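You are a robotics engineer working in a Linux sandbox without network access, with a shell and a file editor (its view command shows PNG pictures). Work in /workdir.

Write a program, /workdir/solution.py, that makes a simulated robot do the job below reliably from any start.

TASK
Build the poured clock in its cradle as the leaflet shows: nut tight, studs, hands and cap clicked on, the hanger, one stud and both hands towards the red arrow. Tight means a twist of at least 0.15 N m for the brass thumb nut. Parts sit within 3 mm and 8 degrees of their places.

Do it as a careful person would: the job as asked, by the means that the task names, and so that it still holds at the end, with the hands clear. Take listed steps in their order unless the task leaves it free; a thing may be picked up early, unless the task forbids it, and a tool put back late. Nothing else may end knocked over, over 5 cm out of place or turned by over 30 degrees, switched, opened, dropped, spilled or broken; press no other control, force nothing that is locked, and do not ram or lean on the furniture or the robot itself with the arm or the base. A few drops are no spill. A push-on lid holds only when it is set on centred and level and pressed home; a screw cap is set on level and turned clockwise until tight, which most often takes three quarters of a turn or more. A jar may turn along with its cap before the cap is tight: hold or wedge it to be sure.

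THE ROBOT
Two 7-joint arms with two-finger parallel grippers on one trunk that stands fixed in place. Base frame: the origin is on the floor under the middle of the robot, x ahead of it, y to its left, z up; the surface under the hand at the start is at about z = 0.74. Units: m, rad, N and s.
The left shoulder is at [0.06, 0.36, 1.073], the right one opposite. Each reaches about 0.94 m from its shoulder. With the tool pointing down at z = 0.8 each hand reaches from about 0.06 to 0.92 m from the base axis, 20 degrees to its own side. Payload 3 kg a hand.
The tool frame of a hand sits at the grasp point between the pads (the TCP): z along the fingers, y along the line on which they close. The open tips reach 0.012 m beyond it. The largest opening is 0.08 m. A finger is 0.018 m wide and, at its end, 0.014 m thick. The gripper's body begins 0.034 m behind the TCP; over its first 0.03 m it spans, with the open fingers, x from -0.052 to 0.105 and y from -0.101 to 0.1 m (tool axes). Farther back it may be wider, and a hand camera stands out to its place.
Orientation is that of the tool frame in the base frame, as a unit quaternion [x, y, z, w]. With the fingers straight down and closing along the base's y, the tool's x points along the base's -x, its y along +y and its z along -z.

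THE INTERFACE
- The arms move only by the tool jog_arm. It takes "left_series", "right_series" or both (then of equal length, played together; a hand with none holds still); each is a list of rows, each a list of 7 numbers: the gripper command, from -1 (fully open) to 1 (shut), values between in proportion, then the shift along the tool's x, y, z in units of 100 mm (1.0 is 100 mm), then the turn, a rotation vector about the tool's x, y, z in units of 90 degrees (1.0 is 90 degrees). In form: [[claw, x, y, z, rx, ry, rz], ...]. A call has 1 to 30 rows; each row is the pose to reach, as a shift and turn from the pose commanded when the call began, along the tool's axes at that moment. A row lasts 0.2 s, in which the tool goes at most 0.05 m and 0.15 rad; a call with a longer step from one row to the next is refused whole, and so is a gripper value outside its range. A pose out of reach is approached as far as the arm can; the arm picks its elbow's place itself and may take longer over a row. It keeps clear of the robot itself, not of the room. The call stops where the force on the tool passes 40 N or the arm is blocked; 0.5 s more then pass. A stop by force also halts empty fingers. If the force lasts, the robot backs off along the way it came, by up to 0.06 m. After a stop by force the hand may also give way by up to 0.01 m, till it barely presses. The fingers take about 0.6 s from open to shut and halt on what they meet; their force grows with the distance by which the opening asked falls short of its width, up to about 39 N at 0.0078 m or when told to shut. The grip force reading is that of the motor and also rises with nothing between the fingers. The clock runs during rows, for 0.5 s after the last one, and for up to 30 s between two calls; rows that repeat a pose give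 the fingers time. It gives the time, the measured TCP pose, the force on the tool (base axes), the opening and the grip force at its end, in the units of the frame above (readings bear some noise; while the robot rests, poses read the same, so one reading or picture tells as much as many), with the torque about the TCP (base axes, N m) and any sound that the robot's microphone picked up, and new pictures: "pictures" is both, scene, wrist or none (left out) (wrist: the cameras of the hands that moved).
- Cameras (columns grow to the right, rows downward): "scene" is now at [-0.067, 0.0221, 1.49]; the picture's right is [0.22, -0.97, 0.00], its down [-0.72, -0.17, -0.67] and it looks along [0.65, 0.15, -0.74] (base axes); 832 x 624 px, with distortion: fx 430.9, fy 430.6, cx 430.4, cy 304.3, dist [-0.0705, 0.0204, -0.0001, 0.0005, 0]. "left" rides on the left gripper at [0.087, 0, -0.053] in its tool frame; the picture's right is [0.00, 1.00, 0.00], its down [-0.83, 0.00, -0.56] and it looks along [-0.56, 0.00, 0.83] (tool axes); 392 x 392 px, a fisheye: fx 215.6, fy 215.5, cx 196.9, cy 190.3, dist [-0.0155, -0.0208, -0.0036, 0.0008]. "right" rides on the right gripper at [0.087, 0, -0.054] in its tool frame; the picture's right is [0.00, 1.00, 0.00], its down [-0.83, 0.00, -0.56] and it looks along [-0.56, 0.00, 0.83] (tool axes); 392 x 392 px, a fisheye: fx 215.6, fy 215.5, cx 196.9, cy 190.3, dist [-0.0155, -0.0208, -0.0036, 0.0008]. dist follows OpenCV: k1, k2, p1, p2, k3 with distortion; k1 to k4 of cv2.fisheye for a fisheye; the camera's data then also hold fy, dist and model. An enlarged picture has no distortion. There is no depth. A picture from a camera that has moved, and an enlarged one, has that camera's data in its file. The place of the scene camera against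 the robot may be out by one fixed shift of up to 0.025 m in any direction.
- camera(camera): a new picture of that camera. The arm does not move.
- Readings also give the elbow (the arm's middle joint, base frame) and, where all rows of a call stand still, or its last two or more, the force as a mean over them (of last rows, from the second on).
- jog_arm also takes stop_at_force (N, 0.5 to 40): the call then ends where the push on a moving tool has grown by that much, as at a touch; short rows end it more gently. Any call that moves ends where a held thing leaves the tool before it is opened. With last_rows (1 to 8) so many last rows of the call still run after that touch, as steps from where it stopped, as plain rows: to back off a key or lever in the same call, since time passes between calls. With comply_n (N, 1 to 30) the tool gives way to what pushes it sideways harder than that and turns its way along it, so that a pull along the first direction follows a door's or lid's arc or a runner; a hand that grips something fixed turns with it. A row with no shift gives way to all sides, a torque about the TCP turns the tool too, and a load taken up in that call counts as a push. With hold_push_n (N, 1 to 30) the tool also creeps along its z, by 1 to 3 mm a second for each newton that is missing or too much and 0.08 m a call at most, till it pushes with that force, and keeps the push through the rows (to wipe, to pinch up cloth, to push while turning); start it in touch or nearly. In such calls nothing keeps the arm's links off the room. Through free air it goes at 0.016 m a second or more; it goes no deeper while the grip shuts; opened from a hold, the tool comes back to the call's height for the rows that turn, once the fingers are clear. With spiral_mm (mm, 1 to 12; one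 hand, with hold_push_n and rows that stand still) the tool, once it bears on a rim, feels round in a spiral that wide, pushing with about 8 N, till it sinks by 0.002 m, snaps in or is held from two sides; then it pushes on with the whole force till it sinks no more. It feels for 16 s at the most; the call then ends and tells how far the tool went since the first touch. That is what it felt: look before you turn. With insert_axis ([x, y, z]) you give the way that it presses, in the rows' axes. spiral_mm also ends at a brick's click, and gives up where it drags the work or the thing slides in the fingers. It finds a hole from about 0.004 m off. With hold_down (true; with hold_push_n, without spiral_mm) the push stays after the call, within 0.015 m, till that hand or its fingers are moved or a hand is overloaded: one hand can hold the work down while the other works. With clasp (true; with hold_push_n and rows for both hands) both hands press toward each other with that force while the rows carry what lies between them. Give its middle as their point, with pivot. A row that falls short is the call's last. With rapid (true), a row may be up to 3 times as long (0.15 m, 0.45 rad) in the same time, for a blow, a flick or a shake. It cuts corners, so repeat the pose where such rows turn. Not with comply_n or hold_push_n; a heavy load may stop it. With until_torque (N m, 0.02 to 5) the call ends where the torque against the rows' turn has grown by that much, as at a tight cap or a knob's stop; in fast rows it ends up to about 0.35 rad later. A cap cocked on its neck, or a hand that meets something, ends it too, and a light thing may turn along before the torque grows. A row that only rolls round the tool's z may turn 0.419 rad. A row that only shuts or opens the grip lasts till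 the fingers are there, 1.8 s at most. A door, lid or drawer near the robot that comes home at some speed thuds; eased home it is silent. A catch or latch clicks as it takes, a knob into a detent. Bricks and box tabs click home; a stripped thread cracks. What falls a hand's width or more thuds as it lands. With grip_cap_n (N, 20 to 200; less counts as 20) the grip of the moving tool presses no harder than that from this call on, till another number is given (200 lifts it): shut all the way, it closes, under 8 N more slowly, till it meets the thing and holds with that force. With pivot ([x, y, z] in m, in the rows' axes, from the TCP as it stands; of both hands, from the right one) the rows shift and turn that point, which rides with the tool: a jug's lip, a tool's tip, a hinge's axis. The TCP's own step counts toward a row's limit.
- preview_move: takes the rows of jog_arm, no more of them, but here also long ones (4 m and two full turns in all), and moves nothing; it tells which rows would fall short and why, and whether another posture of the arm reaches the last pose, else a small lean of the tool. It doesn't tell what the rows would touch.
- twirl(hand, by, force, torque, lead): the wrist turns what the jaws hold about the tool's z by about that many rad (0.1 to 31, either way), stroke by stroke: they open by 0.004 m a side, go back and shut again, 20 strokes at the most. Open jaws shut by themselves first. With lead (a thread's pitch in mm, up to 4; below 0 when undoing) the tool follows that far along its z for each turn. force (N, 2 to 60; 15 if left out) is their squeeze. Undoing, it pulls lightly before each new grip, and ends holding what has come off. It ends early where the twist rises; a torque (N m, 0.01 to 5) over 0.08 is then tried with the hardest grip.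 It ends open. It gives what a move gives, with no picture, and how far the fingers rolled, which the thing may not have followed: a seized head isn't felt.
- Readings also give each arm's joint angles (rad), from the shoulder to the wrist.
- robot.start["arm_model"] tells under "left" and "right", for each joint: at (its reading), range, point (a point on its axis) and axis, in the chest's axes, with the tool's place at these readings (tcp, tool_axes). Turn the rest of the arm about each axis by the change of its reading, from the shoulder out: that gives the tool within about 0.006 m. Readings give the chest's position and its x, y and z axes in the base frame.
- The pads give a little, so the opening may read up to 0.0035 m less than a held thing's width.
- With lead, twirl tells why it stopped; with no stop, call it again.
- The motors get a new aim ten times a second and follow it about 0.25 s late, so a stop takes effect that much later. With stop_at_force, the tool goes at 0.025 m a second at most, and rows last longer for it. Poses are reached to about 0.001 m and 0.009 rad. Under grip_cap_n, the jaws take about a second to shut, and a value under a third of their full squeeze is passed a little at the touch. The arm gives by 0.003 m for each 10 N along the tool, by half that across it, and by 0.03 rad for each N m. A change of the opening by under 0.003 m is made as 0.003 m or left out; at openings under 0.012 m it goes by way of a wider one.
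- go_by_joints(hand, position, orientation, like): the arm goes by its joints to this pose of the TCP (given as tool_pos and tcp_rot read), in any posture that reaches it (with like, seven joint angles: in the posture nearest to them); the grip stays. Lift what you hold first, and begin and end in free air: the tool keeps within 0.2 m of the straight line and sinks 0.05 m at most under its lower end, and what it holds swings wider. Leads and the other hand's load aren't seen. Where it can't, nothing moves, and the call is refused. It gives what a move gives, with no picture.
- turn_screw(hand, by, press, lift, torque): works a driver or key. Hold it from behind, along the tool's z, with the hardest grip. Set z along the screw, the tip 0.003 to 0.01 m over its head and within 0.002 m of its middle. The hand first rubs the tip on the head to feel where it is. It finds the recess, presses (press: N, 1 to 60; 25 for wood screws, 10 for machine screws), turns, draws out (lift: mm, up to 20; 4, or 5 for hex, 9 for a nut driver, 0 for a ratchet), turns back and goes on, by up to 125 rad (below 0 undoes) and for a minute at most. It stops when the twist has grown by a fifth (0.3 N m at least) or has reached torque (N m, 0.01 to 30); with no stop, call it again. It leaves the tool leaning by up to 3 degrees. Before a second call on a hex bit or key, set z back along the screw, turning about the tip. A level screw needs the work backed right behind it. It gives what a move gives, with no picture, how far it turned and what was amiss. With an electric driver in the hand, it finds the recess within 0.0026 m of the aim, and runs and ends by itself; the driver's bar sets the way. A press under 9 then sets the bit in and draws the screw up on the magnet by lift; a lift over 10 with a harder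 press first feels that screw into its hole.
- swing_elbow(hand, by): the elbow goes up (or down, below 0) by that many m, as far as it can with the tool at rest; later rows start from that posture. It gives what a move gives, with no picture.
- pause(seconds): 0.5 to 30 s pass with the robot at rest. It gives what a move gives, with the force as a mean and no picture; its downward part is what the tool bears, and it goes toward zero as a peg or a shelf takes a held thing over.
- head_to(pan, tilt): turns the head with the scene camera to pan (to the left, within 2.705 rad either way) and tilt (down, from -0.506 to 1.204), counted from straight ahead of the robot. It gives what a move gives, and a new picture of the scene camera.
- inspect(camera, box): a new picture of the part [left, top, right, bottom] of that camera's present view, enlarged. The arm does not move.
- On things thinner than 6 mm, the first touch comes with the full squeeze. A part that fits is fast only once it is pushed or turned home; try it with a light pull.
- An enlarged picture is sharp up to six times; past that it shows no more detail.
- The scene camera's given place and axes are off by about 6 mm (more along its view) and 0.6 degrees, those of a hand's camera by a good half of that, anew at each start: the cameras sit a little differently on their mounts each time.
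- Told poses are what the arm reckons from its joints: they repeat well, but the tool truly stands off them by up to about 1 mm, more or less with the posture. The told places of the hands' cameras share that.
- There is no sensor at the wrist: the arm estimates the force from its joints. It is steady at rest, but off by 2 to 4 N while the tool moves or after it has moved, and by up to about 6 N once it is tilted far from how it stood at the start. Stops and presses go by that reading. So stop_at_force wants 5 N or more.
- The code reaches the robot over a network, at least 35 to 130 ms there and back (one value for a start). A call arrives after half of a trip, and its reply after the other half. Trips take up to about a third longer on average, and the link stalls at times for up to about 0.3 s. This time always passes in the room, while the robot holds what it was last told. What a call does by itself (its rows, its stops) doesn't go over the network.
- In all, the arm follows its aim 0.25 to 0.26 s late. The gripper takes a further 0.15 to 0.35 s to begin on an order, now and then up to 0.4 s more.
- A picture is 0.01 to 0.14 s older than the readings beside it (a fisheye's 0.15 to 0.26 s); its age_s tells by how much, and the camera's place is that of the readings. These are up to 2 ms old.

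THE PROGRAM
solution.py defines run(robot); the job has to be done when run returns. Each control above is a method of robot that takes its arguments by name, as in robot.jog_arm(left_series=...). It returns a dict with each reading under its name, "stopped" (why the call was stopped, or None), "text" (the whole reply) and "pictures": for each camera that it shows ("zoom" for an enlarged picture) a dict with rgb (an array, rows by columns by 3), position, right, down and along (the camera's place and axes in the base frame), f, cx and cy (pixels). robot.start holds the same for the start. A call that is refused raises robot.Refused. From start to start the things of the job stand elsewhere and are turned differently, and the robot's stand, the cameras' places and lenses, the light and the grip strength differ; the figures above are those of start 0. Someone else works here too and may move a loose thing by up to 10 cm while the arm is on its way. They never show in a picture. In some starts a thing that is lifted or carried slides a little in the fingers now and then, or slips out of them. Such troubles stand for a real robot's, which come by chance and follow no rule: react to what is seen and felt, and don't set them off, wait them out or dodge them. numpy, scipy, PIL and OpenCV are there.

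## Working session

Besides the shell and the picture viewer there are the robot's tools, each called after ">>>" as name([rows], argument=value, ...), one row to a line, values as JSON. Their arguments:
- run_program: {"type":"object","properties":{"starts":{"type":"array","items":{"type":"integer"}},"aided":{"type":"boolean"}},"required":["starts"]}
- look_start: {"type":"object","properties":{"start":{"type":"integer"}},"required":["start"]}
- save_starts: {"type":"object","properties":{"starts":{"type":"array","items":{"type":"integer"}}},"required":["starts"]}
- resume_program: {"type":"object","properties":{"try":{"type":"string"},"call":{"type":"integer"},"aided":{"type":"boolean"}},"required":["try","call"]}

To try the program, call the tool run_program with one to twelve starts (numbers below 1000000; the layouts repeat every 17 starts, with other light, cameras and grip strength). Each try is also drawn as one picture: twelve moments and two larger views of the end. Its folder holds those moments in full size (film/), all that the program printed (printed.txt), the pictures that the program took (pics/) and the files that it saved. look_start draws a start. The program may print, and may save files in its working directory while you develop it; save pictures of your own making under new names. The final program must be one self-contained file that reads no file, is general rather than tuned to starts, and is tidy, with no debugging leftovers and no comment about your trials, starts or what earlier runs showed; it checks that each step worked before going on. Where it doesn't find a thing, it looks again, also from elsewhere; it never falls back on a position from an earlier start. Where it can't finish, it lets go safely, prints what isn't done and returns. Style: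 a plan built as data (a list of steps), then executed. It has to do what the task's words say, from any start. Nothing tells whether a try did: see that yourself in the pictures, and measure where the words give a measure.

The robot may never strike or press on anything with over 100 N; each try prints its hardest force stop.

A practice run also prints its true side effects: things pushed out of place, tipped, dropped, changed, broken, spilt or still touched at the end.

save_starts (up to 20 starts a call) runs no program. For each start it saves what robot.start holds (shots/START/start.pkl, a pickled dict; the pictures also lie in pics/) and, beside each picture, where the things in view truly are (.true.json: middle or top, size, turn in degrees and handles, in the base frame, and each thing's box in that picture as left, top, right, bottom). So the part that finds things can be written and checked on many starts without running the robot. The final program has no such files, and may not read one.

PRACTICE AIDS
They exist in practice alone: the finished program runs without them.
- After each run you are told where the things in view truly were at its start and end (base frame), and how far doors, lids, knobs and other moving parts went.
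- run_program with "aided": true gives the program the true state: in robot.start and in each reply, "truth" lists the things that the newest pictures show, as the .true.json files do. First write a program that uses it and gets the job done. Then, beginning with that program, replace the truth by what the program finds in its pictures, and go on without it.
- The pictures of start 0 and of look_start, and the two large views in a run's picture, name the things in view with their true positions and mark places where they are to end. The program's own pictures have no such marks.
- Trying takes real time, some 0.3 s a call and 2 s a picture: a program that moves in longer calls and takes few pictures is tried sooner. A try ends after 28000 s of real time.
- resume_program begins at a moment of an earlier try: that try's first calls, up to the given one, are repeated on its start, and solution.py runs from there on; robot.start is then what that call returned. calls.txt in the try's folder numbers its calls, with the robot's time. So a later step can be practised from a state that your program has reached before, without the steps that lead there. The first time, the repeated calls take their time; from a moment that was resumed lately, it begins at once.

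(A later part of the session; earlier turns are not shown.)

```bash
cd /workdir; cat src/e_survey.py src/f_plan.py; cat dev/hook.py dev/lg dev/ob dev/ed.py; ls runs | tail -20
```

```text
# ---------------------------------------------------------------- the bench from afar

BOARD = TABLE + 9 * MM
BENCH = np.dstack([*np.mgrid[270:1050, -660:700] * MM, np.full((780, 1360), BOARD)])  # a map with cells of 1 mm


def cells(points):
    """The rows and columns of the map for these points."""
    index = np.clip(np.rint((points[..., :2] - BENCH[0, 0, :2]) / MM), 0, np.array(BENCH.shape[:2]) - 1).astype(int)
    return index[..., 0], index[..., 1]


def opened(mask, size):
    return cv2.morphologyEx(mask.astype(np.uint8), cv2.MORPH_OPEN, np.ones((size, size), np.uint8)) > 0


def closed(mask, size):
    return ~opened(~mask, size)


def hulls(mask, least):
    """The convex hulls of those patches of a mask that cover at least this many cells."""
    contours, _ = cv2.findContours(mask.astype(np.uint8), cv2.RETR_EXTERNAL, cv2.CHAIN_APPROX_SIMPLE)
    filled = np.zeros(mask.shape, np.uint8)
    for contour in contours:
        if cv2.contourArea(contour) >= least:
            cv2.fillConvexPoly(filled, cv2.convexHull(contour), 1)
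    return filled > 0


def spots(mask, radius):
    """The middles of the patches of a mask that are about this large or larger, the fullest first."""
    smooth = cv2.blur(cv2.blur(mask.astype(np.float32), (radius * 3 // 2 | 1,) * 2), (radius * 3 // 2 | 1,) * 2)
    tops = (smooth > 0.55) & (smooth >= cv2.dilate(smooth, np.ones((3 * radius | 1,) * 2, np.uint8)) - 0.02)
    middles = np.rint(cv2.connectedComponentsWithStats(tops.astype(np.uint8))[3][1:]).astype(int)
    return [BENCH[row, column] for column, row in sorted(middles, key=lambda middle: -smooth[middle[1], middle[0]])]


def share(mask, points):
    return mask[cells(points)].mean()


class Terrain:
    """The height of whatever stands on each cell of the bench."""

    def __init__(self, heights, solids=()):
        self.heights, self.grown = heights.astype(np.float32), {}
        for solid in solids:
            outline = cv2.convexHull(np.int32(cells(solid)[::-1]).T)
            patch = cv2.fillConvexPoly(np.zeros_like(self.heights), outline, float(solid[:, 2].max()))
            self.heights = np.maximum(self.heights, patch)

    def clearance(self, points, margin):
        """How far the points stay above everything that is within the margin (mm) of them."""
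        if margin not in self.grown:
            self.grown[margin] = cv2.dilate(self.heights, np.ones((2 * margin + 1,) * 2, np.uint8))
        return (points[..., 2] - self.grown[margin][cells(points)]).min(-1)


class Survey:
    """Where things lie, roughly, from views that one camera took from one place."""

    def __init__(self, views):
        self.eye = views[0].camera.at
        rgb = np.fmax.reduce([view.sample(BENCH) for view in views])
        warmth = rgb[..., 0] / rgb[..., 2]
        tint = np.nanpercentile(warmth[::4, ::4], 25)
        grey = abs(warmth / tint - 1) < 0.05
        glaring = rgb.min(2) > 232
        rgb /= np.median(rgb[grey][::16], axis=0)  # the table's own colour becomes 1
        white = glaring | (rgb.min(2) > 1.15) & (abs(warmth / tint - 1.17) < 0.12)
        leaflet = np.maximum.accumulate(hulls(closed(white, 7) & (BENCH[..., 0] > 0.7), 6000), axis=0)
        self.bench = hulls(opened(grey, 15), 20000) & ~leaflet
        r, g, b = cv2.split(np.where(self.bench[..., None], rgb, 1))
        red, gold = g < 0.45 * r, closed((b < 0.5 * g) & (r > 0.85 * g), 5)
        yellow = gold & (g > 0.85) & (b < 0.36 * g)
        brown = opened((b < 0.55 * r) & ~gold & ~red, 7)
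        base, black = hulls(brown, 12000), hulls(opened(np.maximum(r, b) < 0.42, 15), 1500)
        self.blue = hulls(closed(b > 1.2 * r, 5), 12000)
        self.boards = hulls(opened((b < 0.78 * r) & ~gold & ~red & ~base, 15), 6000)
        wood = self.boards | hulls(closed(brown | self.blue, 9), 12000)
        gold = closed(gold | (b < 0.65 * g) & (r > 0.85 * g) & ~wood, 5) & (self.blue | ~black)
        self.ground = TABLE + np.maximum(9 * MM * self.standing(self.boards, -9 * MM), 1.6 * MM * leaflet.cumsum(0))
        self.ground[self.standing(brown & self.boards, 10 * MM)] = BOARD + 10 * MM
        self.things = {kind: [] for kind in PARTS}
        for spot in spots(self.blue, 75):
            self.add("face", spot, TABLE + 42 * MM)
        for spot in spots(black & ~self.blue, 28):
            self.add("movement", spot)
        for spot in spots(red, 6):
            if not any(self.add_cradle(board, spot) for board in spots(base, 90)):
                self.add("cap", spot)
        for spot in spots(gold, 7):
            if share(yellow, drum(4, 0) + spot) < 0.5:
                large = share(gold, block(range(-12, 13), range(-12, 13), [0]) + spot) > 0.55
                self.add("nut" if large else "stud", spot)
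        self.add_pointers("white hand", white)
        self.add_pointers("yellow hand", yellow)

    def lifted(self, spot, height):
        """Where a thing is that shows at this spot of the map, if it is at this height."""
        return self.eye + (spot - self.eye) * (self.eye[2] - height) / (self.eye[2] - BOARD)

    def standing(self, mask, rise):
        """The footprint of slabs that show as this mask and reach this far up or down from the map."""
        return mask & mask[cells(self.eye + (BENCH - self.eye) / (1 - rise / (self.eye[2] - BOARD)))]

    def add(self, kind, spot, height=None, yaw=0.0):
        part = PARTS[kind]
        if height is None:
            above = part.foot + part.middle[2]
            on_board = self.boards[cells(self.lifted(spot, BOARD + above))]
            height = above + (TABLE + 52 * MM if self.blue[cells(spot)] else BOARD if on_board else TABLE)
        self.things[kind].append(flat(self.lifted(spot, height), yaw) @ Pose(-part.middle))

    def add_cradle(self, board, red):
        """Tells whether a red spot is the arrow on the cradle's board, and notes the cradle if so."""
        offset = (self.lifted(red, TABLE + 18 * MM) - self.lifted(board, TABLE + 9 * MM))[:2]
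        is_arrow = abs(norm(offset) - 94 * MM) < 14 * MM
        if is_arrow:
            self.add("cradle", red, TABLE + 18 * MM, bearing(offset))
        return is_arrow

    def add_pointers(self, kind, mask):
        """A hand is a round hub with one blade and nothing else of its colour round it."""
        blade, yaws = block(range(12, 36), [-1.5, 0, 1.5], [0]), np.arange(0, 360, 2) * DEG
        for spot in spots(closed(mask, 5) & self.bench, 8):
            fills = np.array([share(mask, flat(spot, yaw)(blade)) for yaw in yaws])
            if fills.max() > 0.6 and fills.mean() < 0.2:
                self.add(kind, spot, yaw=bearing(sum(fill ** 4 * level(yaw) for fill, yaw in zip(fills, yaws))))


class Head:
    """The head camera. Things that a hand has measured teach it where it really is."""

    DOUBT = np.r_[[16 * MM] * 3, [0.6 * DEG] * 3]
    HALVES = [block([270, 1000], sides, [TABLE / MM]) for sides in ((-20, 690), (-640, 70))]

    def __init__(self, rig):
        self.rig, self.lessons = rig, {}
        self.optics = rig.call("head_to", pan=0.0, tilt=0.8)["pictures"]["scene"]
        self.told = self.camera = View(self.optics).camera

    def look(self, points):
        view = self.rig.zoom("scene", self.optics, self.camera.inverse(points))
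        view.camera = self.camera
        return view

    def refresh(self):
        self.views = [self.look(half) for half in self.HALVES]
        self.survey = Survey(self.views)

    def learn(self, kind, seen, true):
        middle, spread = PARTS[kind].middle, 4 * MM if kind == "movement" else 1.5 * MM
        ray = self.camera.inverse(seen(middle))
        self.lessons[kind] = ray / norm(ray) / spread, true(middle)

        def misses(change):
            camera = nudged(self.told, change * self.DOUBT)
            return np.concatenate([change, *(np.cross(ray, camera.inverse(at)) for ray, at in self.lessons.values())])

        self.camera = nudged(self.told, least_squares(misses, np.zeros(6), loss="soft_l1", f_scale=2).x * self.DOUBT)
        for view in self.views:
            view.camera = self.camera
        self.survey = Survey(self.views)


# ---------------------------------------------------------------- choosing arm and grasp

GAP = 10 * MM  # by how much the fingers open wider than a part
Route = namedtuple("Route", "cost arm hold pick place")  # hold: the part in the tool's frame; then two tool poses


def spun(pose, count=24):
    return [pose @ flat((0, 0, 0), yaw) for yaw in np.arange(count) * 2 * np.pi / count]


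def alike(part, pose):
    """The poses in which a part is the same as in this one."""
    return [pose] if part.sides else spun(pose)


def holds(part, rot):
    """The places between the pads for a part that is turned like this, each with its cost."""
    line = np.linspace(-0.5, 0.5, 29)[:, None] * part.height * rot[:, 2]
    for middle in block(range(-8, 9, 2), [0], np.arange(4, 14, 0.7)):
        x, _, z = (middle + line).T
        inside = np.min([9 * MM - abs(x), z + 6 * MM, TIP - z], axis=0)
        hold = Pose(middle - rot @ part.middle, rot)
        lowest = hold.inverse(block([-9, 9], [0], [TIP / MM]))[:, 2].min()
        if np.mean(inside > 0) * part.height > 2.5 * MM and lowest >= part.keep_off:
            yield 4 * (1 - np.clip(inside / (2 * MM), 0, 1).mean()) ** 2 + (middle[0] / (11 * MM)) ** 2, hold


def posture_cost(arm, tool):
    """Low for a tool that points down, within easy reach, with its camera towards the robot."""
    tilt, roll = np.arccos(np.clip(-tool.rot[2, 2], -1, 1)), abs(tool.rot[2, 1])
    if tilt > 73 * DEG or roll > 0.6:
        return np.inf
    twist = wrap(bearing(tool.rot[:, 1]) - 90 * DEG - bearing(tool.at - arm.shoulder))
    return arm.strain(tool) + (tilt / (32 * DEG)) ** 2 + (roll / 0.35) ** 2 + (twist / np.pi) ** 2


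def crowding_costs(terrain, tools, fingers):
    """For each tool pose: 0 with plenty of room round the fingers, infinite if the hand would touch something."""
    tips, body = (np.array([tool(points) for tool in tools]) for points in (fingers, BODY))
    room = {margin: terrain.clearance(tips, margin) / MM for margin in (0, 2, 5, 9)}
    costs = 4 * (room[2] < 0.5) + (room[5] < 0.5) + 0.3 * (room[9] < 0.5) + 0.3 * np.clip(2 - room[2], 0, 1.5)
    return np.where((room[0] < 0.5) | (terrain.clearance(body, 10) < 0), np.inf, costs)


def first_reached(arm, costs, tools):
    """The cheapest of these tool poses that the arm really reaches, with its cost."""
    for index in np.argsort(costs):
        if np.isfinite(costs[index]) and arm.reaches(tools[index]):
            return costs[index], tools[index]
    return np.inf, None


def best_pose(arms, terrain, tools, fingers):
    """The arm and the one of these tool poses that suit best. The pose is None if no arm gets to any."""
    crowding = crowding_costs(terrain, tools, fingers)
    choices = [(*first_reached(arm, crowding + [posture_cost(arm, tool) for tool in tools], tools), arm) for arm in arms]
    _, tool, arm = min(choices, key=lambda choice: choice[0])
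    return arm, tool


def plan_route(arms, terrain, part, starts, goals, leans):
    """The best way to take a part from one of the starts to one of the goals in one go, or None."""
    fingers, options = finger_points(part.width, part.width + GAP), []
    for arm, lean, side in product(arms, leans, spun(Pose(), part.sides or 1)):
        rot = attitude(0, lean).T @ side.rot
        grasp = Pose(TIP * UP, rot).inverse
        ends = [[(cost, pose) for pose in poses if np.isfinite(cost := posture_cost(arm, pose @ grasp))]
                for poses in (starts, goals)]
        if all(ends):
            least = sum(min(cost for cost, _ in end) for end in ends)
            options += [(least + cost, cost, arm, hold, ends) for cost, hold in holds(part, rot)]
    best = Route(np.inf, None, None, None, None)
    for least, hold_cost, arm, hold, ends in sorted(options, key=lambda option: option[0]):
        if least >= best.cost:
            break
        tools = [[pose @ hold.inverse for _, pose in end] for end in ends]
        costs = [crowding_costs(terrain, poses, fingers) + [cost for cost, _ in end] for poses, end in zip(tools, ends)]
        if hold_cost + costs[0].min() + costs[1].min() < best.cost:
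            (pick_cost, pick), (place_cost, place) = (first_reached(arm, *end) for end in zip(costs, tools))
            route = Route(hold_cost + pick_cost + place_cost, arm, hold, pick, place)
            best = min(best, route, key=lambda route: route.cost)
    return best if best.arm else None


# ---- dev only
import pickle, builtins, time, traceback, os, io, sys, copy
np.set_printoptions(precision=4, suppress=True, linewidth=250)
_log=open('log.txt','w'); os.makedirs('obs',exist_ok=True)
D=dict(calls=0,obs=0,quiet=0,truth={},t0=time.time(),views=[])
def log(*a): builtins.print(*a,file=_log,flush=True)
def print(*a): builtins.print(*a); log('>>>',*a)
def ps(p): return f"{(p.at*1000).round(1)} yaw {p.yaw/DEG:.1f} tilt {p.tilt/DEG:.1f}"
def ts(p): return f"{(p.at*1000).round(1)} hd {wrap(bearing(p.rot[:,1])-np.pi/2)/DEG:.0f} ln {np.arcsin(p.rot[2,0])/DEG:.0f} rl {np.arcsin(p.rot[2,1])/DEG:.0f}"
def who():
    f=sys._getframe(2); out=[]
    while f:
        n=f.f_code.co_name
        if n not in ('follow','call','zoom','wrapped','run','carry_out','<module>','<lambda>','<listcomp>','<genexpr>','move') and f.f_code.co_filename==who.__code__.co_filename: out.append(n)
        f=f.f_back
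    return '<'.join(out[:2])
def patch(obj,name):
    def deco(fn):
        old=obj[name] if isinstance(obj,dict) else getattr(obj,name)
        def wrapped(*a,**k): return fn(old,*a,**k)
        if isinstance(obj,dict): obj[name]=wrapped
        else: setattr(obj,name,wrapped)
    return deco
@patch(Rig,'call')
def _(old,self,control,**k):
    D['calls']+=1; r=old(self,control,**k); D['last']=r
    for t in r.get('truth') or []: D['truth'].setdefault(D['calls'],[]).append(t)
    if control not in('inspect','camera'):
        side=k.get('hand') or ('left' if 'left_series' in k else 'right'); arm=self.arms[side=='right']
        extra=(r['stopped'] or '')[:60]+' '+str(r.get('heard') or '')+(f" rolled {r.get('fingers rolled')} M{r[side+'_moment']}" if control=='twirl' else '')
        log(f"{D['calls']} {r['time']:.0f}s {who().replace('_<','')} {side[0]} {ts(arm.pose)} F{arm.force.round(0)} w{arm.reading('grip_width')*1000:.1f} {extra}"+(f" J{np.round(arm.reading('joint angles'),1)} e{arm.reading('elbow')[2]:.2f}" if 'travel' in who() or control=='go_by_joints' else ''))
        for l in r['text'].split('\n'):
            if 'out of reach' in l or 'left the' in l or 'slid' in l or 'slip' in l: log('   !!',l)
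    return r
def overlay(view,shape,pose,tag):
    im=cv2.resize(np.nan_to_num(view.rgb,nan=90).clip(0,255).astype(np.uint8),None,fx=1.5,fy=1.5,interpolation=cv2.INTER_CUBIC)
    for p in view.project(view.outline(shape,pose,6).points):
        if abs(p).max()<3000: cv2.circle(im,tuple(((p+0.5)*1.5-0.5).round().astype(int).tolist()),1,(0,255,0),-1)
    cv2.putText(im,tag,(3,20),0,0.7,(255,0,255),2); cv2.imwrite(f"obs/{D['obs']:03d}.jpg",im[...,::-1]); D['obs']+=1
def near_truth(pose):
    if not D['truth']: return ''
    T=D['truth'][max(D['truth'])]
    if max(D['truth'])<D['calls']: return ''
    T=sorted((t for t in T if 'board' not in t['name'] and 'leaf' not in t['name']),key=lambda t:norm(np.array(t['centre'])-pose.at))[:2]
    return ' || '+' '.join(f"{t['name'].split()[-2 if 'hand' in t['name'] else -1]}{(np.array(t['centre'])*1000).round().astype(int).tolist()}y{wrap((t['yaw']+90)*DEG)/DEG:.0f}t{t['tilt']}" for t in T)
def record(views,shape,first,e):
    if SAVE: pickle.dump(([dict(rgb=np.nan_to_num(v.rgb,nan=0).round().clip(0,255).astype(np.uint8),cam=(v.camera.at,v.camera.rot),f=v.focal,m=v.middle) for v in views],shape,[(g.pose.at,g.pose.rot,g.cov) for g in first]),open(f"obs/{D['obs']:03d}.pkl",'wb'))
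@patch(globals(),'observe')
def _(old,view,shape,est):
    e=old(view,shape,est)
    if not D['quiet']:
        log(f"   obs{D['obs']} {who().replace('_<','')} s{e.support:.2f} {ps(e.pose)} d{((e.pose.at-est.pose.at)*1000).round(1)}{near_truth(e.pose) if e.pose.at[2]>.5 else ''}"); record([view],shape,[est],e); overlay(view,shape,e.pose,f"{D['obs']} {e.support:.2f}")
    return e
@patch(globals(),'likeliest')
def _(old,views,shape,guesses):
    D['quiet']+=1
    try: e=old(views,shape,guesses)
    finally: D['quiet']-=1
    log(f"   obs{D['obs']} {who().replace('_<','')} s{e.support:.2f} {ps(e.pose)} d{((e.pose.at-guesses[0].pose.at)*1000).round(1)}{near_truth(e.pose)}"); record(views,shape,guesses,e)
    for v in views: overlay(v,shape,e.pose,f"{D['obs']} {e.support:.2f}")
    return e
@patch(globals(),'plan_route')
def _(old,arms,terrain,part,start,goals,leans):
    t=time.time(); r=old(arms,terrain,part,start,goals,leans)
    log(f"   route {time.time()-t:.1f}s",'none' if not r else f"{r.arm.side} cost {r.cost:.2f} mid {(r.hold(part.middle)*1000).round(1)} pick {ts(r.pick)} place {ts(r.place)}"); return r
@patch(Head,'refresh')
def _(old,self):
    old(self); S=self.survey
    log('   survey',' '.join(f"{k[:3]}:{','.join(str((p.at[:2]*1000).round().astype(int).tolist()) for p in v)}" for k,v in S.things.items() if v).replace(', ',' '))
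    im=np.nan_to_num(np.fmax.reduce([v.sample(BENCH) for v in self.views])).clip(0,255).astype(np.uint8)
    for k,v in S.things.items():
        for p in v: cv2.circle(im,tuple(int(c) for c in cells(p.at))[::-1],int(PARTS[k].width*500)+5,(0,255,0) if k=='stud' else (255,0,255),1)
    cv2.imwrite(f"obs/survey{D['calls']:04d}.jpg",im[::-1,::-1,::-1])
@patch(Job,'read_skew')
def _(old,self,*a):
    r=old(self,*a); log(f"   skew {self.skew/DEG:.1f} (clock yaw {self.clock.yaw/DEG:.1f})"); return r
SEATS=[None]+[st.seats[0] for st in PLAN[1:4]]+STUD_HOLES+[st.seats[0] for st in PLAN[8:]]
def dump(o,f):
    def enc(o):
        if isinstance(o,Seat): return ('@seat',SEATS.index(o))
        if isinstance(o,Pose): return ('@pose',o.at,o.rot)
        if isinstance(o,list): return [enc(x) for x in o]
        return o
    j=o; pickle.dump(dict(start=D['start'],calls=D['calls'],job={k:enc(v) for k,v in vars(j).items() if k not in('rig','arms','head','terrain')},heights=cv2.imencode('.png',((j.terrain.heights-TABLE)*10000).astype(np.uint16))[1],
        arms=[{k:enc(v) for k,v in vars(a).items() if k in('aim','doubt','samples','lens','opening','load','hold')} for a in j.arms],
        head=j.head and {k:enc(v) for k,v in vars(j.head).items() if k in('lessons','optics','told','camera')}),open(f,'wb'))
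def restore(robot,f):
    s=pickle.load(open(f,'rb'))
    def dec(o):
        if isinstance(o,tuple) and o and isinstance(o[0],str): return SEATS[o[1]] if o[0]=='@seat' else Pose(o[1],o[2])
        return [dec(x) for x in o] if isinstance(o,list) else o
    class Fake: start=s['start']
    j=Job(Fake); j.rig.robot=robot; D['start']=s['start']; D['calls']=s['calls']
    j.rig.readings=robot.start if 'left_tool_pos' in robot.start else j.rig.call('pause',seconds=0.5)
    vars(j).update({k:dec(v) for k,v in s['job'].items()}); j.terrain=Terrain(cv2.imdecode(s['heights'],-1)/10000+TABLE)
    for a,v in zip(j.arms,s['arms']): vars(a).update({k:dec(x) for k,x in v.items()})
    if s['head']: j.head=Head.__new__(Head); vars(j.head).update({k:dec(v) for k,v in s['head'].items()},rig=j.rig)
    return j
_Job=Job
@patch(Job,'carry_out')
def _(old,self,step):
    i=[s is step for s in PLAN].index(True)
    if i<FIRST or i>LAST: return True
    dump(self,f'state{i}.pkl'); log(f"=== step {i} at call {D['calls']} real {time.time()-D['t0']:.0f}s: {step.text}"); return old(self,step)
_run=run
def run(robot):
    global Job
    D['robot']=robot; D['start']=dict(robot.start)
    if RESUME: j=restore(robot,f'/workdir/runs/{RESUME}/state{FIRST}.pkl'); Job=lambda r:j
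    try: _run(robot)
    except Exception: print(traceback.format_exc()[-1500:])
    log(f"=== end at call {D['calls']} real {time.time()-D['t0']:.0f}s")
#!/bin/bash
# lg RUN [FIRSTSTEP [LASTSTEP]] : compact log
d=$(ls -d /workdir/runs/*$1* | tail -1)
sed -n "/=== step ${2:-[0-9]*} /,/=== step $((${3:-98}+1)) /p" $d/log.txt | grep -v "travel<\|rise<\|grip<\|let_go<${X:+\|$X}" | sed 's/stopped in row [0-9]* ([a-z]* hand): the force on the tool changed.*/TOUCH/; s/  */ /g; s/\[ /[/g; s/-0\b/0/g; s/\. /,/g; s/\.\]/]/g; s/identify<measure/ident/; s/check_load/load/; s/ tilt / t/; s/ yaw / y/' | cut -c1-${W:-150}
#!/usr/bin/env python3
import sys,glob,cv2,os
sys.path.insert(0,'/workdir/dev')
from mont import mont
run=sorted(glob.glob('/workdir/runs/*'+sys.argv[1]))[-1]; idx=list(eval(sys.argv[2])); idx=[i for i in idx if os.path.exists(f'{run}/obs/{i:03d}.jpg')]
mont([cv2.imread(f'{run}/obs/{i:03d}.jpg')[...,::-1] for i in idx],'/tmp/m.png',int(sys.argv[3]) if len(sys.argv)>3 else 4,int(sys.argv[4]) if len(sys.argv)>4 else 400)
def edit(f,*pairs):
    f='/workdir/src/'+f if '/' not in f else f
    s=open(f).read()
    for p in pairs:
        assert s.count(p[0])==1,(s.count(p[0]),p[0])
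        if len(p)==2: s=s.replace(*p)
        else:
            i=s.index(p[0]); j=s.index(p[1],i); s=s[:i]+p[2]+s[j:]
    open(f,'w').write(s)
033_start4
034_start4
035_start1
035_start2
036_start1
037_start1
038_start0
038_start2
038_start3
038_start8
039_start5
039_start8
040_start10
040_start6
040_start7
040_start9
041_start11
041_start12
041_start13
041_start6
```

```bash
cd /workdir; X='obs\|survey\|route' dev/lg 041_start12 4 4 | tail -50; echo; X='obs\|survey\|route' dev/lg 041_start11 7 7 | grep -n "press\|>>>" | head -50
```

```text
=== step 4 at call 189 real 589s: first stud clicked in
206 555s lower<pick r [791.6 -177.4 768.9] hd 90 ln -10 rl 0 F[-1,0,1] w22.5 
207 557s lower<pick r [791.7 -177.6 759.4] hd 90 ln -10 rl 0 F[-3,-1,0] w22.5 
215 572s insert<seat_part r [787.7 6.5 812.7] hd 33 ln -9 rl 0 F[0,0,0] w11.6 
216 574s lower<insert r [787.6 6.4 809.8] hd 33 ln -9 rl 0 F[0,0,-1] w11.6 TOUCH
218 576s insert<seat_part r [786.4 5.3 813.5] hd 33 ln -9 rl 0 F[0,0,-2] w11.6 
219 578s lower<insert r [787.4 6.4 807,] hd 33 ln -8 rl 0 F[0,0,2] w11.6 
228 601s lower<press l [736.5 0.8 815.4] hd -88 ln 0 rl 3 F[-2,1,0] w78.7 
229 603s lower<press l [737.1 0.7 812.5] hd -88 ln 0 rl 3 F[-1,1,1] w78.7 TOUCH
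230 604s press<click_on l [737.6 0.1 811.9] hd -87 ln 0 rl 4 F[-3,1,5] w78.5 
231 605s press<click_on l [737.7 0.1 811.4] hd -87 ln 0 rl 4 F[-4,2,8] w78.5 
232 606s press<click_on l [738,0.2 810.6] hd -87 ln 0 rl 4 F[-2,1,11] w78.7 
233 607s press<click_on l [738,0.4 810.4] hd -87 ln 0 rl 4 F[-4,3,15] w78.5 
234 608s press<click_on l [738,0.4 810.3] hd -87 ln 0 rl 5 F[-6,3,18] w78.5 
235 608s press<click_on l [737.8 0.4 810.1] hd -87 ln 0 rl 5 F[-6,4,20] w78.5 
236 610s press<click_on l [738,0.4 810.3] hd -87 ln 0 rl 5 F[-9,6,25] w78.5 
237 610s press<click_on l [737.9 0.4 810.1] hd -87 ln 0 rl 5 F[-7,6,28] w78.4 
238 612s press<click_on l [737.7 0.4 810,] hd -87 ln 0 rl 6 F[-5,4,30] w78.3 
239 612s press<click_on l [737.7 0.4 809.9] hd -87 ln 0 rl 6 F[-7,5,35] w78.3 
240 613s press<click_on l [737.6 0.4 809.8] hd -87 ln 0 rl 6 F[-6,5,38] w78.3 
241 614s press<click_on l [738.7 0.3 810.3] hd -87 ln 0 rl 6 F[-4,2,6] w78.8 stopped in row 2 (left hand): the force on the tool passed i 
246 620s lower<press l [737.1 1.1 816.1] hd -87 ln 0 rl 3 F[-1,0,1] w78.7 
247 622s lower<press l [737.4 0.4 812.5] hd -87 ln 0 rl 3 F[-1,1,1] w78.7 TOUCH
248 622s press<click_on l [738.4 0.1 811.3] hd -87 ln 0 rl 4 F[-3,2,9] w78.5 
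249 623s press<click_on l [738.2 0.1 810.8] hd -87 ln 0 rl 5 F[-6,3,18] w78.4 
250 624s press<click_on l [738.2 0,810.3] hd -87 ln 0 rl 5 F[-12,6,27] w78.3 
251 625s press<click_on l [738,0.1 809.9] hd -87 ln 0 rl 5 F[-12,8,35] w78.3 
252 626s press<click_on l [739.2 0,810.3] hd -87 ln 0 rl 6 F[-3,2,4] w78.7 stopped in row 2 (left hand): the force on the tool passed i 
>>> first stud clicked in: the stud does not click
268 659s lower<press l [737,0.4 816,] hd -87 ln 0 rl 3 F[-1,2,0] w78.7 
269 660s lower<press l [737.3 0.3 812.6] hd -87 ln 0 rl 3 F[0,1,2] w78.7 TOUCH
270 661s press<click_on l [737.7 0.1 812.3] hd -87 ln 0 rl 3 F[-2,2,5] w78.5 
271 662s press<click_on l [738.1 0,811.8] hd -87 ln 0 rl 3 F[-1,1,7] w78.7 
272 663s press<click_on l [738.5 0.1 811.1] hd -87 ln 0 rl 4 F[-3,2,10] w78.5 
273 664s press<click_on l [738.5 0.1 811,] hd -87 ln 0 rl 4 F[-6,3,15] w78.4 
274 665s press<click_on l [738.5 0,810.8] hd -87 ln 0 rl 4 F[-6,4,18] w78.3 
275 666s press<click_on l [738.4 0,810.6] hd -87 ln 0 rl 4 F[-8,5,21] w78.4 
276 667s press<click_on l [738.2 0.1 810.6] hd -87 ln 0 rl 5 F[-7,4,26] w78.3 
277 668s press<click_on l [738.2 0.2 810.5] hd -87 ln 0 rl 5 F[-10,3,29] w78.3 
278 669s press<click_on l [738,0.1 810.3] hd -87 ln 0 rl 5 F[-8,1,31] w78.3 
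279 670s press<click_on l [737.9 0.1 810.1] hd -87 ln 0 rl 5 F[-9,3,36] w78.3 
280 671s press<click_on l [737.6 0.1 809.9] hd -87 ln 0 rl 6 F[-7,3,37] w78.0 
281 672s press<click_on l [739.1 0.4 809.6] hd -87 ln 0 rl 5 F[-1,1,4] w78.7 stopped in row 2 (left hand): the force on the tool passed i snap
=== step 5 at call 282 real 795s: second stud clicked in

6:387 993s lower<press l [614,99.6 816.6] hd -82 ln 0 rl -3 F[-1,0,-1] w79.5 
7:388 995s lower<press l [614.1 99.9 812.5] hd -82 ln 0 rl -3 F[-2,1,1] w79.5 TOUCH
8:389 996s press<click_on l [614.4 99.7 812.3] hd -82 ln 0 rl -3 F[-2,1,4] w79.5 
9:390 997s press<click_on l [614.8 99.3 811.7] hd -82 ln 0 rl -3 F[-1,1,9] w79.5 
10:391 998s press<click_on l [615,99.4 811.3] hd -82 ln 0 rl -4 F[-2,2,12] w79.9 
11:392 999s press<click_on l [615.2 99.6 810.9] hd -82 ln 0 rl -4 F[-2,2,16] w79.9 
12:393 1000s press<click_on l [615.3 99.3 810.3] hd -82 ln 0 rl -4 F[-3,2,20] w79.9 
13:394 1001s press<click_on l [615.4 99.4 810,] hd -82 ln 0 rl -4 F[-5,2,25] w79.9 
14:395 1002s press<click_on l [615.4 99.4 809.9] hd -82 ln 0 rl -4 F[-3,2,28] w79.9 
15:396 1003s press<click_on l [615.4 99.4 809.8] hd -82 ln 0 rl -5 F[-4,2,33] w79.9 
16:397 1004s press<click_on l [615.6 99.6 809.4] hd -82 ln 0 rl -5 F[-6,1,38] w79.9 
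17:398 1005s press<click_on l [616.5 99.4 810.4] hd -82 ln 0 rl -5 F[0,0,4] w79.5 stopped in row 2 (left hand): the force on the tool passed i 
18:403 1011s lower<press l [612.3 98.8 816.8] hd -82 ln 0 rl -3 F[-1,1,-2] w79.5 
19:404 1012s lower<press l [612.3 98.5 812.5] hd -82 ln 0 rl -3 F[-1,0,0] w79.5 TOUCH
20:405 1013s press<click_on l [613.1 98.4 811.6] hd -82 ln 0 rl -3 F[-3,1,11] w79.9 
21:406 1014s press<click_on l [613.4 98.5 810.5] hd -82 ln 0 rl -4 F[-4,0,20] w79.9 
22:407 1015s press<click_on l [613.7 98.5 810,] hd -82 ln 0 rl -4 F[-4,2,32] w79.9 
23:408 1016s press<click_on l [615.1 98.5 810.6] hd -82 ln 0 rl -5 F[-1,1,2] w79.5 stopped in row 2 (left hand): the force on the tool passed i 
24:>>> fourth stud clicked in: the stud does not click
29:457 1127s lower<press l [612.6 99,816,] hd -82 ln 0 rl -3 F[-2,0,0] w79.5 
30:458 1129s lower<press l [613.8 98.4 812.3] hd -82 ln 0 rl -3 F[-1,1,3] w79.5 
31:459 1130s press<click_on l [614.2 98.4 811.9] hd -82 ln 0 rl -3 F[-2,2,8] w79.5 
32:460 1131s press<click_on l [614.5 98.4 811.3] hd -82 ln 0 rl -3 F[-3,1,12] w79.9 
33:461 1132s press<click_on l [614.7 98.4 810.9] hd -82 ln 0 rl -4 F[-3,1,15] w79.9 
34:462 1133s press<click_on l [614.5 98.4 810.4] hd -82 ln 0 rl -4 F[-2,1,19] w79.9 
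35:463 1134s press<click_on l [614.3 98.8 809.8] hd -82 ln 0 rl -4 F[-4,2,22] w79.9 snap
```

```bash
cd /workdir; for r in 038_start0 039_start5 040_start7 040_start9 040_start10 041_start6 041_start11 041_start12 041_start13; do echo "== $r"; grep -B1 "press.*\(snap\|passed\)" runs/$r/log.txt | grep -v "^--" | sed 's/  */ /g; s/\[ /[/g; s/stopped in row.*passed i/LIMIT/; s/press<click_on//; s/ w[0-9.]*//' | cut -d' ' -f1,3- | paste - - | cut -c1-170; done
```

```text
== 038_start0
218  l [738.7 152.2 810.9] hd -94 ln -0 rl 4 F[-4. 3. 16.] 	219  l [738.7 152.6 809.8] hd -94 ln -0 rl 4 F[-4. 2. 18.] snap
270  l [715.7 178.6 810.5] hd -4 ln -1 rl 4 F[-4. -0. 23.] 	271  l [715.5 178.5 809.7] hd -4 ln -1 rl 4 F[-5. 1. 28.] snap
310  l [709.5 132.7 811.3] hd -4 ln -0 rl -4 F[-4. -0. 14.] 	311  l [709.2 132.5 810.1] hd -4 ln -0 rl -4 F[-4. 1. 16.] snap
351  l [690.8 160.5 810.6] hd -94 ln 0 rl -4 F[-1. 1. 14.] 	352  l [690.6 160.6 810.1] hd -94 ln -0 rl -4 F[-0. 1. 17.] snap
392  l [710.5 155.5 821.1] hd -15 ln -0 rl -0 F[1. 2. 9.] 	393  l [710.7 155.2 819.9] hd -15 ln -0 rl -0 F[-0. -0. 11.] snap
434  l [710.6 155. 826.5] hd -15 ln -0 rl 0 F[-3. -1. 12.] 	435  l [710.9 155. 825.5] hd -15 ln -0 rl 0 F[-5. 2. 18.] snap
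475  l [711.1 154.5 835.7] hd -15 ln -0 rl -0 F[-2. 2. 13.] 	476  l [710.6 154.7 834.7] hd -15 ln -0 rl -0 F[-1. 2. 14.] snap
== 039_start5
216  r [771.5 -6.6 811.2] hd 91 ln -10 rl -5 F[-5. -2. 23.] 	217  r [771.2 -7. 810.2] hd 91 ln -10 rl -5 F[-3. -1. 25.] snap
263  r [745.5 -34.8 810.7] hd 1 ln -0 rl -4 F[-1. -1. 12.] 	264  r [745.7 -34.9 809.9] hd 1 ln -0 rl -4 F[-3. 0. 14.] snap
300  r [754.9 12.6 811.9] hd 2 ln -10 rl 4 F[-1. 0. 11.] 	301  r [755.2 13.2 811.2] hd 2 ln -10 rl 4 F[-2. -1. 15.] snap
340  l [725.1 -8.9 810.5] hd -89 ln -0 rl -4 F[-0. 4. 16.] 	341  l [724.8 -9.2 809.7] hd -89 ln -0 rl -4 F[-1. 5. 19.] snap
379  r [748.2 -11.2 820.8] hd 30 ln -0 rl 0 F[-1. -0. 12.] 	380  r [748.1 -11.5 819.6] hd 30 ln -0 rl 0 F[-4. -1. 15.] snap
418  r [746.8 -12. 825.9] hd 30 ln -0 rl -0 F[-2. -1. 13.] 	419  r [746.6 -12.1 825.2] hd 30 ln -0 rl -0 F[-5. -4. 18.] snap
459  r [746. -12.7 835. ] hd 30 ln -1 rl -0 F[-4. -3. 21.] 	460  r [745.8 -12.8 834.1] hd 30 ln -1 rl -0 F[-3. -3. 23.] snap
== 040_start7
205  r [648.4 81.4 809.4] hd 68 ln -0 rl -5 F[-2. -2. 24.] 	206  r [648.5 81.3 808.7] hd 68 ln -1 rl -5 F[-3. -3. 29.] snap
245  l [636.8 111.3 810.8] hd -21 ln -1 rl 4 F[1. -0. 12.] 	246  l [636.8 111.6 810. ] hd -21 ln -0 rl 4 F[-2. 1. 17.] snap
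286  l [617.6 69.3 810.5] hd -22 ln -1 rl -5 F[-3. 3. 18.] 	287  l [617.2 69.6 809.9] hd -22 ln -1 rl -5 F[-2. 2. 21.] snap
332  r [606.8 101.7 809.7] hd 69 ln -0 rl 4 F[-1. -3. 18.] 	333  r [605.9 101.5 808.8] hd 69 ln -0 rl 5 F[-3. -1. 23.] snap
370  r [626.9 89.8 820.2] hd 45 ln -0 rl -0 F[-2. -1. 17.] 	371  r [627. 89.4 819.3] hd 45 ln -0 rl -0 F[-0. -3. 20.] snap
410  l [627.9 88.7 826.6] hd -30 ln -0 rl 0 F[-1. 1. 12.] 	411  l [627.7 88.8 825.4] hd -30 ln -0 rl 0 F[1. 0. 14.] snap
453  l [626.9 89.7 835.6] hd -30 ln -0 rl 0 F[-4. 2. 25.] 	454  l [626.7 89.7 834.5] hd -30 ln -0 rl 0 F[-4. 1. 26.] snap
== 040_start9
318  r [734.9 -62.8 809.7] hd 78 ln -0 rl -5 F[-5. -4. 25.] 	319  r [734.7 -63.2 808.9] hd 78 ln -0 rl -5 F[-7. -3. 29.] snap
363  l [717.1 -36.6 810. ] hd -11 ln -1 rl 4 F[-4. 2. 21.] 	364  l [716.9 -36.6 809.3] hd -11 ln -1 rl 5 F[-4. 3. 24.] snap
402  r [705.8 -80.1 810.1] hd -12 ln -0 rl -4 F[-3. -0. 17.] 	403  r [705.9 -80.3 809.4] hd -12 ln -1 rl -4 F[-2. -1. 20.] snap
439  r [689.5 -52.8 810.4] hd 79 ln -0 rl 4 F[-1. -3. 13.] 	440  r [688.9 -52.9 809.7] hd 79 ln -0 rl 4 F[-3. -4. 17.] snap
476  r [711.5 -57.9 820.5] hd 30 ln -0 rl -0 F[-5. -2. 16.] 	477  r [711.5 -57.9 819.5] hd 30 ln -0 rl -0 F[-6. -3. 18.] snap
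512  r [711.5 -58.3 825.8] hd 30 ln -0 rl 0 F[-1. -2. 7.] 	513  r [711.2 -58.1 824.8] hd 30 ln -0 rl -0 F[-0. -2. 8.] snap
552  r [710.2 -57.5 835.1] hd 30 ln -1 rl -0 F[-4. -3. 22.] 	553  r [710.2 -57.9 834. ] hd 30 ln -1 rl -0 F[-5. -2. 24.] snap
== 040_start10
217  r [661.6 108.2 809.6] hd 85 ln -0 rl -4 F[-3. -4. 17.] 	218  r [661.5 107.9 809. ] hd 85 ln -0 rl -4 F[-4. -5. 19.] snap
257  l [638.9 131.3 810.2] hd -5 ln -0 rl 4 F[-1. 1. 9.] 	258  l [638.8 131.8 809.3] hd -5 ln -0 rl 4 F[-2. 2. 12.] snap
297  l [635.9 85.9 810.1] hd -5 ln -0 rl -4 F[-4. 3. 12.] 	298  l [635.5 85.8 808.9] hd -5 ln -0 rl -4 F[-3. 2. 14.] snap
336  r [614.9 111.5 810.3] hd 85 ln -0 rl 4 F[-2. -2. 11.] 	337  r [614.4 111.4 809.6] hd 85 ln -0 rl 4 F[-4. -5. 14.] snap
377  l [637.8 107.2 820. ] hd -30 ln -0 rl 0 F[-4. 2. 13.] 	378  l [637.6 107.1 818.8] hd -30 ln -0 rl 0 F[-4. 3. 17.] snap
418  r [637.6 108.3 825.5] hd 45 ln -0 rl 0 F[-3. -4. 16.] 	419  r [637.3 108.1 824.6] hd 45 ln -0 rl 0 F[-5. -6. 18.] snap
459  r [636.9 107.3 834.9] hd 45 ln -0 rl -0 F[-4. -4. 19.] 	460  r [636.8 107.2 833.9] hd 45 ln -0 rl -0 F[-4. -6. 20.] snap
== 041_start6
255  r [723.9 -69.4 810.5] hd 94 ln -0 rl -4 F[-6. -3. 17.] 	256  r [724.1 -69.8 809.5] hd 93 ln -0 rl -5 F[-7. -4. 17.] snap
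293  r [701.1 -92. 810.9] hd 3 ln -0 rl -4 F[-5. -1. 16.] 	294  r [701. -92.1 809.8] hd 3 ln -0 rl -4 F[-7. -1. 19.] snap
335  r [699.9 -45.6 810.2] hd 4 ln -1 rl 5 F[-7. -4. 28.] 	336  r [699.5 -45.8 809.4] hd 4 ln -1 rl 5 F[-8. -6. 32.] snap
417  l [677.4 -68.8 810.8] hd -87 ln -0 rl -3 F[-3. -1. 9.] 	418  l [676.6 -68.5 809.6] hd -87 ln -0 rl -4 F[-4. 1. 10.] snap
456  r [701.1 -68.1 820.8] hd 30 ln -0 rl 0 F[-8. -4. 20.] 	457  r [701. -68.2 819.5] hd 30 ln -1 rl 0 F[-6. -2. 21.] snap
494  r [699.7 -68.7 826.4] hd 30 ln -0 rl 0 F[-4. -3. 10.] 	495  r [699.6 -68.8 825.3] hd 30 ln -0 rl 0 F[-6. -2. 12.] snap
534  r [699.5 -69.3 835.2] hd 30 ln -0 rl 0 F[-9. -4. 23.] 	535  r [699.4 -69.4 834.2] hd 30 ln -1 rl 0 F[-8. -2. 26.] snap
== 041_start11
273  l [661.7 105.3 810.8] hd -82 ln -0 rl 4 F[-7. 0. 20.] 	274  l [661.2 105.5 809.7] hd -82 ln -0 rl 5 F[-7. 1. 22.] snap
312  r [639.8 79.8 810. ] hd 8 ln -1 rl -4 F[-3. -1. 20.] 	313  r [639.5 79.3 809.2] hd 8 ln -1 rl -4 F[-3. -3. 23.] snap
350  l [632.4 124.7 811.3] hd 8 ln -0 rl 4 F[-3. -0. 6.] 	351  l [632.1 124.7 810.1] hd 8 ln -0 rl 4 F[-4. 1. 12.] snap
397  l [615.6 99.6 809.4] hd -82 ln -0 rl -5 F[-6. 1. 38.] 	398  l [616.5 99.4 810.4] hd -82 ln -0 rl -5 F[-0. -0. 4.] LIMIT 
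407  l [613.7 98.5 810. ] hd -82 ln -0 rl -4 F[-4. 2. 32.] 	408  l [615.1 98.5 810.6] hd -82 ln -0 rl -5 F[-1. 1. 2.] LIMIT 
462  l [614.5 98.4 810.4] hd -82 ln -0 rl -4 F[-2. 1. 19.] 	463  l [614.3 98.8 809.8] hd -82 ln -0 rl -4 F[-4. 2. 22.] snap
504  l [636.3 100. 821.1] hd -30 ln -0 rl -0 F[-4. 1. 14.] 	505  l [636.1 100.1 820. ] hd -30 ln -0 rl -0 F[-7. 0. 18.] snap
546  l [635.8 100.6 826.6] hd -30 ln -0 rl 0 F[-4. 1. 16.] 	547  l [635.4 100.9 825.5] hd -30 ln -0 rl 0 F[-2. 1. 17.] snap
587  l [634.8 101.1 835.7] hd -30 ln -0 rl 0 F[-3. 2. 8.] 	588  l [634.6 101.3 834.7] hd -30 ln -0 rl 0 F[-4. 0. 9.] snap
== 041_start12
240  l [737.6 -0.4 809.8] hd -87 ln -0 rl 6 F[-6. 5. 38.] 	241  l [738.7 -0.3 810.3] hd -87 ln -0 rl 6 F[-4. 2. 6.] LIMIT 
251  l [738. -0.1 809.9] hd -87 ln -0 rl 5 F[-12. 8. 35.] 	252  l [739.2 -0. 810.3] hd -87 ln -0 rl 6 F[-3. 2. 4.] LIMIT 
280  l [737.6 0.1 809.9] hd -87 ln -0 rl 6 F[-7. 3. 37.] 	281  l [739.1 0.4 809.6] hd -87 ln -0 rl 5 F[-1. 1. 4.] LIMIT snap
319  r [713.7 -21.2 811.1] hd 2 ln -0 rl -4 F[-4. 0. 11.] 	320  r [713.6 -21.7 810.3] hd 2 ln -0 rl -4 F[-6. -0. 14.] snap
356  r [713.9 25.3 810.5] hd 3 ln -1 rl 4 F[-3. -2. 11.] 	357  r [714. 25.6 809.7] hd 3 ln -1 rl 4 F[-4. -3. 14.] snap
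398  l [691. 1.6 810.3] hd -87 ln -0 rl -4 F[-4. 2. 22.] 	399  l [690.6 1.8 809.8] hd -87 ln -0 rl -4 F[-4. 3. 26.] snap
440  l [714.3 -0.8 821. ] hd -60 ln -0 rl -0 F[-3. 3. 11.] 	441  l [714. -0.5 819.9] hd -60 ln -0 rl 0 F[-3. 1. 15.] snap
478  r [714.5 1.3 826.2] hd 30 ln -0 rl -0 F[-3. -2. 13.] 	479  r [714.6 1.1 825.6] hd 30 ln -0 rl -0 F[-5. -1. 16.] snap
522  r [712.5 0.4 835.1] hd 30 ln -1 rl -0 F[-5. -1. 24.] 	523  r [712.4 0. 834.3] hd 30 ln -1 rl -0 F[-7. -2. 28.] snap
== 041_start13
232  l [711.5 101.1 812.1] hd -62 ln -10 rl 4 F[-1. -1. 15.] 	233  l [711.6 101.2 811.2] hd -62 ln -10 rl 4 F[-2. 0. 20.] snap
274  r [698.4 75.5 809.9] hd 28 ln -1 rl -5 F[-5. -1. 22.] 	275  r [698.2 75.4 809.2] hd 28 ln -1 rl -5 F[-4. -1. 24.] snap
335  r [681.9 119.2 811.7] hd 28 ln -10 rl 4 F[-1. -2. 10.] 	336  r [681.6 119.2 811.3] hd 28 ln -10 rl 4 F[-3. -2. 13.] snap
398  l [667.5 84.6 810.5] hd -62 ln -0 rl -4 F[-0. 2. 18.] 	399  l [667.2 84.8 809.9] hd -62 ln -0 rl -4 F[-1. 1. 21.] snap
440  l [687.7 93.7 820.6] hd -75 ln -0 rl 0 F[-1. 1. 18.] 	441  l [687.1 93.7 820.1] hd -75 ln -0 rl 0 F[-3. 3. 21.] snap
481  l [687.4 94.2 826.5] hd -30 ln -0 rl 0 F[-4. 2. 21.] 	482  l [687.5 94.4 825.4] hd -30 ln -1 rl 0 F[-3. 1. 22.] snap
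524  l [686. 96. 835.3] hd -30 ln -0 rl -0 F[-3. 1. 20.] 	525  l [685.7 96.1 834.5] hd -30 ln -0 rl -0 F[-3. 2. 22.] snap
```

```bash
cd /workdir; ls runs/041_start12 | head -30; sed -n 225,232p runs/041_start12/calls.txt | cut -c1-250; grep -n "^22[0-9] \|obs.*glance" runs/041_start12/log.txt | sed -n 1,14p | cut -c1-220; echo; X='survey\|route' dev/lg 041_start11 7 7 | sed -n 28,50p
```

```text
calls.txt
film
film.png
log.txt
obs
pics
printed.txt
solution.py
state0.pkl
state1.pkl
state10.pkl
state2.pkl
state3.pkl
state4.pkl
state5.pkl
state6.pkl
state7.pkl
state8.pkl
state9.pkl
225 598.8 s jog_arm
226 598.9 s inspect
227 599.7 s jog_arm
228 600.9 s jog_arm
229 602.7 s jog_arm
230 603.7 s jog_arm
231 604.6 s jog_arm
232 605.6 s jog_arm
219:220 579s let_go<click_on r [786.2   6.2 805.7] hd 33 ln -8 rl -0 F[ 1. -0.  0.] w21.6  
220:221 581s rise<let_go r [786.6   6.6 835.5] hd 33 ln -8 rl -0 F[-0.  2. -0.] w21.6  
221:222 587s travel<park r [ 439.  -478.5  980.8] hd -7 ln -1 rl -0 F[1. 0. 1.] w21.6   J[-0.1 -0.3 -0.2  2.7 -0.1  0.8 -0.1] e1.40
222:223 590s travel<park r [ 338.5 -498.4 1010.8] hd -15 ln 0 rl -0 F[-1.  1. -0.] w21.6   J[-0.3 -0.7 -0.2  2.9 -0.2  1.  -0.1] e1.37
223:224 596s travel<click_on l [717.5 122.4 890.6] hd -72 ln -0 rl 3 F[-0.  2.  1.] w78.7   J[ 0.4  0.6 -0.1  1.6  0.   0.8 -0.9] e1.28
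224:225 599s travel<click_on l [736.5   2.4 841.3] hd -87 ln 0 rl 3 F[-1.  2.  1.] w78.7   J[ 0.5  0.9  0.   1.2 -0.1  0.9 -1. ] e1.19
225:   obs54 glance<click_on s0.79 [784.    3.3 792.7] yaw 2.6 tilt 0.0 d[ 0.7 -0.4  0.2] || stud[783, 4, 795]y-107t0 movement[722, 0, 794]y2t0
226:227 600s grip<click_on l [736.5   2.4 841.4] hd -87 ln 0 rl 3 F[-1.  2.  1.] w78.7  
227:228 601s lower<press l [736.5   0.8 815.4] hd -88 ln 0 rl 3 F[-2.  1.  0.] w78.7  
228:229 603s lower<press l [737.1   0.7 812.5] hd -88 ln 0 rl 3 F[-1.  1.  1.] w78.7 stopped in row 6 (left hand): the force on the tool changed  
243:   obs55 glance<click_on s0.81 [784.6   2.8 792.7] yaw 2.6 tilt 0.0 d[ 1.2 -0.9  0.1] || stud[784, 3, 795]y-105t0 movement[722, 1, 794]y1t0
264:   obs58 glance<click_on s0.83 [784.6   2.4 792.7] yaw 2.6 tilt 0.0 d[ 0.4 -0.3  0.2] || stud[784, 3, 795]y-103t0 movement[723, 1, 794]y1t0
313:   obs67 glance<click_on s0.68 [715.3 -69.8 793.5] yaw -87.4 tilt 0.1 d[ 0.6 -0.   0.9] || stud[715, -70, 795]y78t0 nut[714, 1, 796]y51t0
352:   obs76 glance<click_on s0.62 [711.3  72.7 793.6] yaw 92.6 tilt 0.1 d[0.9 0.6 1. ] || stud[712, 72, 795]y51t0 nut[714, 1, 796]y50t0

404 1012s lower<press l [612.3 98.5 812.5] hd -82 ln 0 rl -3 F[-1,0,0] w79.5 TOUCH
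405 1013s press<click_on l [613.1 98.4 811.6] hd -82 ln 0 rl -3 F[-3,1,11] w79.9 
406 1014s press<click_on l [613.4 98.5 810.5] hd -82 ln 0 rl -4 F[-4,0,20] w79.9 
407 1015s press<click_on l [613.7 98.5 810,] hd -82 ln 0 rl -4 F[-4,2,32] w79.9 
408 1016s press<click_on l [615.1 98.5 810.6] hd -82 ln 0 rl -5 F[-1,1,2] w79.5 stopped in row 2 (left hand): the force on the tool passed i 
>>> fourth stud clicked in: the stud does not click
 obs94 ident s0.45 [567.8 91.1 798.6] y-174.0 t90.0 d[3.9 0.8 4.5] || stud[565, 91, 795]y88t0 nut[635, 101, 796]y21t0
 obs96 ident s0.74 [564.6 91.3 794.1] y0.0 t0.2 d[3.3 0.4 -3.3] || stud[565, 91, 795]y88t0 nut[635, 101, 796]y21t0
 obs98 sight<pick s0.74 [564.7 90.7 793.6] y0.0 t0.3 d[0.1 0.5 0.4] || stud[565, 91, 795]y88t0 nut[635, 101, 796]y21t0
 obs99 sight<pick s0.66 [564.4 91.1 793.1] y0.0 t0.3 d[0.3 0.3 0.5] || stud[565, 91, 795]y88t0 nut[635, 101, 796]y21t0
439 1087s lower<pick r [564.3 90.9 814.9] hd 45 ln 0 rl 0 F[1,2,2] w22.6 
440 1089s lower<pick r [564.4 90.8 806.1] hd 45 ln 0 rl 0 F[1,2,0] w22.6 
 obs100 load<sight s0.87 [0,0.3 12.8] y180.0 t179.8 d[0.1 0.3 0.2]
 obs101 sight<insert s0.81 [565.1 90.6 792.3] y-172.1 t0.0 d[1.2 0.3 0.4] || stud[564, 90, 819]y160t1 face[635, 102, 789]y8t0
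 obs102 load<sight s0.79 [0.2 0.3 12.7] y180.0 t178.2 d[0.2 0.1 0.1]
 obs103 sight<insert s0.82 [564.7 91.2 791.9] y-172.1 t0.0 d[0.4 0.6 0.5] || stud[564, 90, 806]y80t0 face[635, 102, 789]y8t0
447 1102s insert<seat_part r [565.6 91.4 813,] hd 38 ln 2 rl 0 F[0,1,1] w11.5 
448 1104s lower<insert r [565.1 91.7 806.2] hd 38 ln 2 rl 0 F[1,1,2] w11.5 
 obs104 glance<click_on s0.72 [566.2 92.4 794.1] y-172.1 t0.1 d[1.6 1.1 0.8] || stud[566, 92, 795]y81t0 nut[636, 101, 796]y21t0
457 1127s lower<press l [612.6 99,816,] hd -82 ln 0 rl -3 F[-2,0,0] w79.5 
458 1129s lower<press l [613.8 98.4 812.3] hd -82 ln 0 rl -3 F[-1,1,3] w79.5 
459 1130s press<click_on l [614.2 98.4 811.9] hd -82 ln 0 rl -3 F[-2,2,8] w79.5 
460 1131s press<click_on l [614.5 98.4 811.3] hd -82 ln 0 rl -3 F[-3,1,12] w79.9 
```

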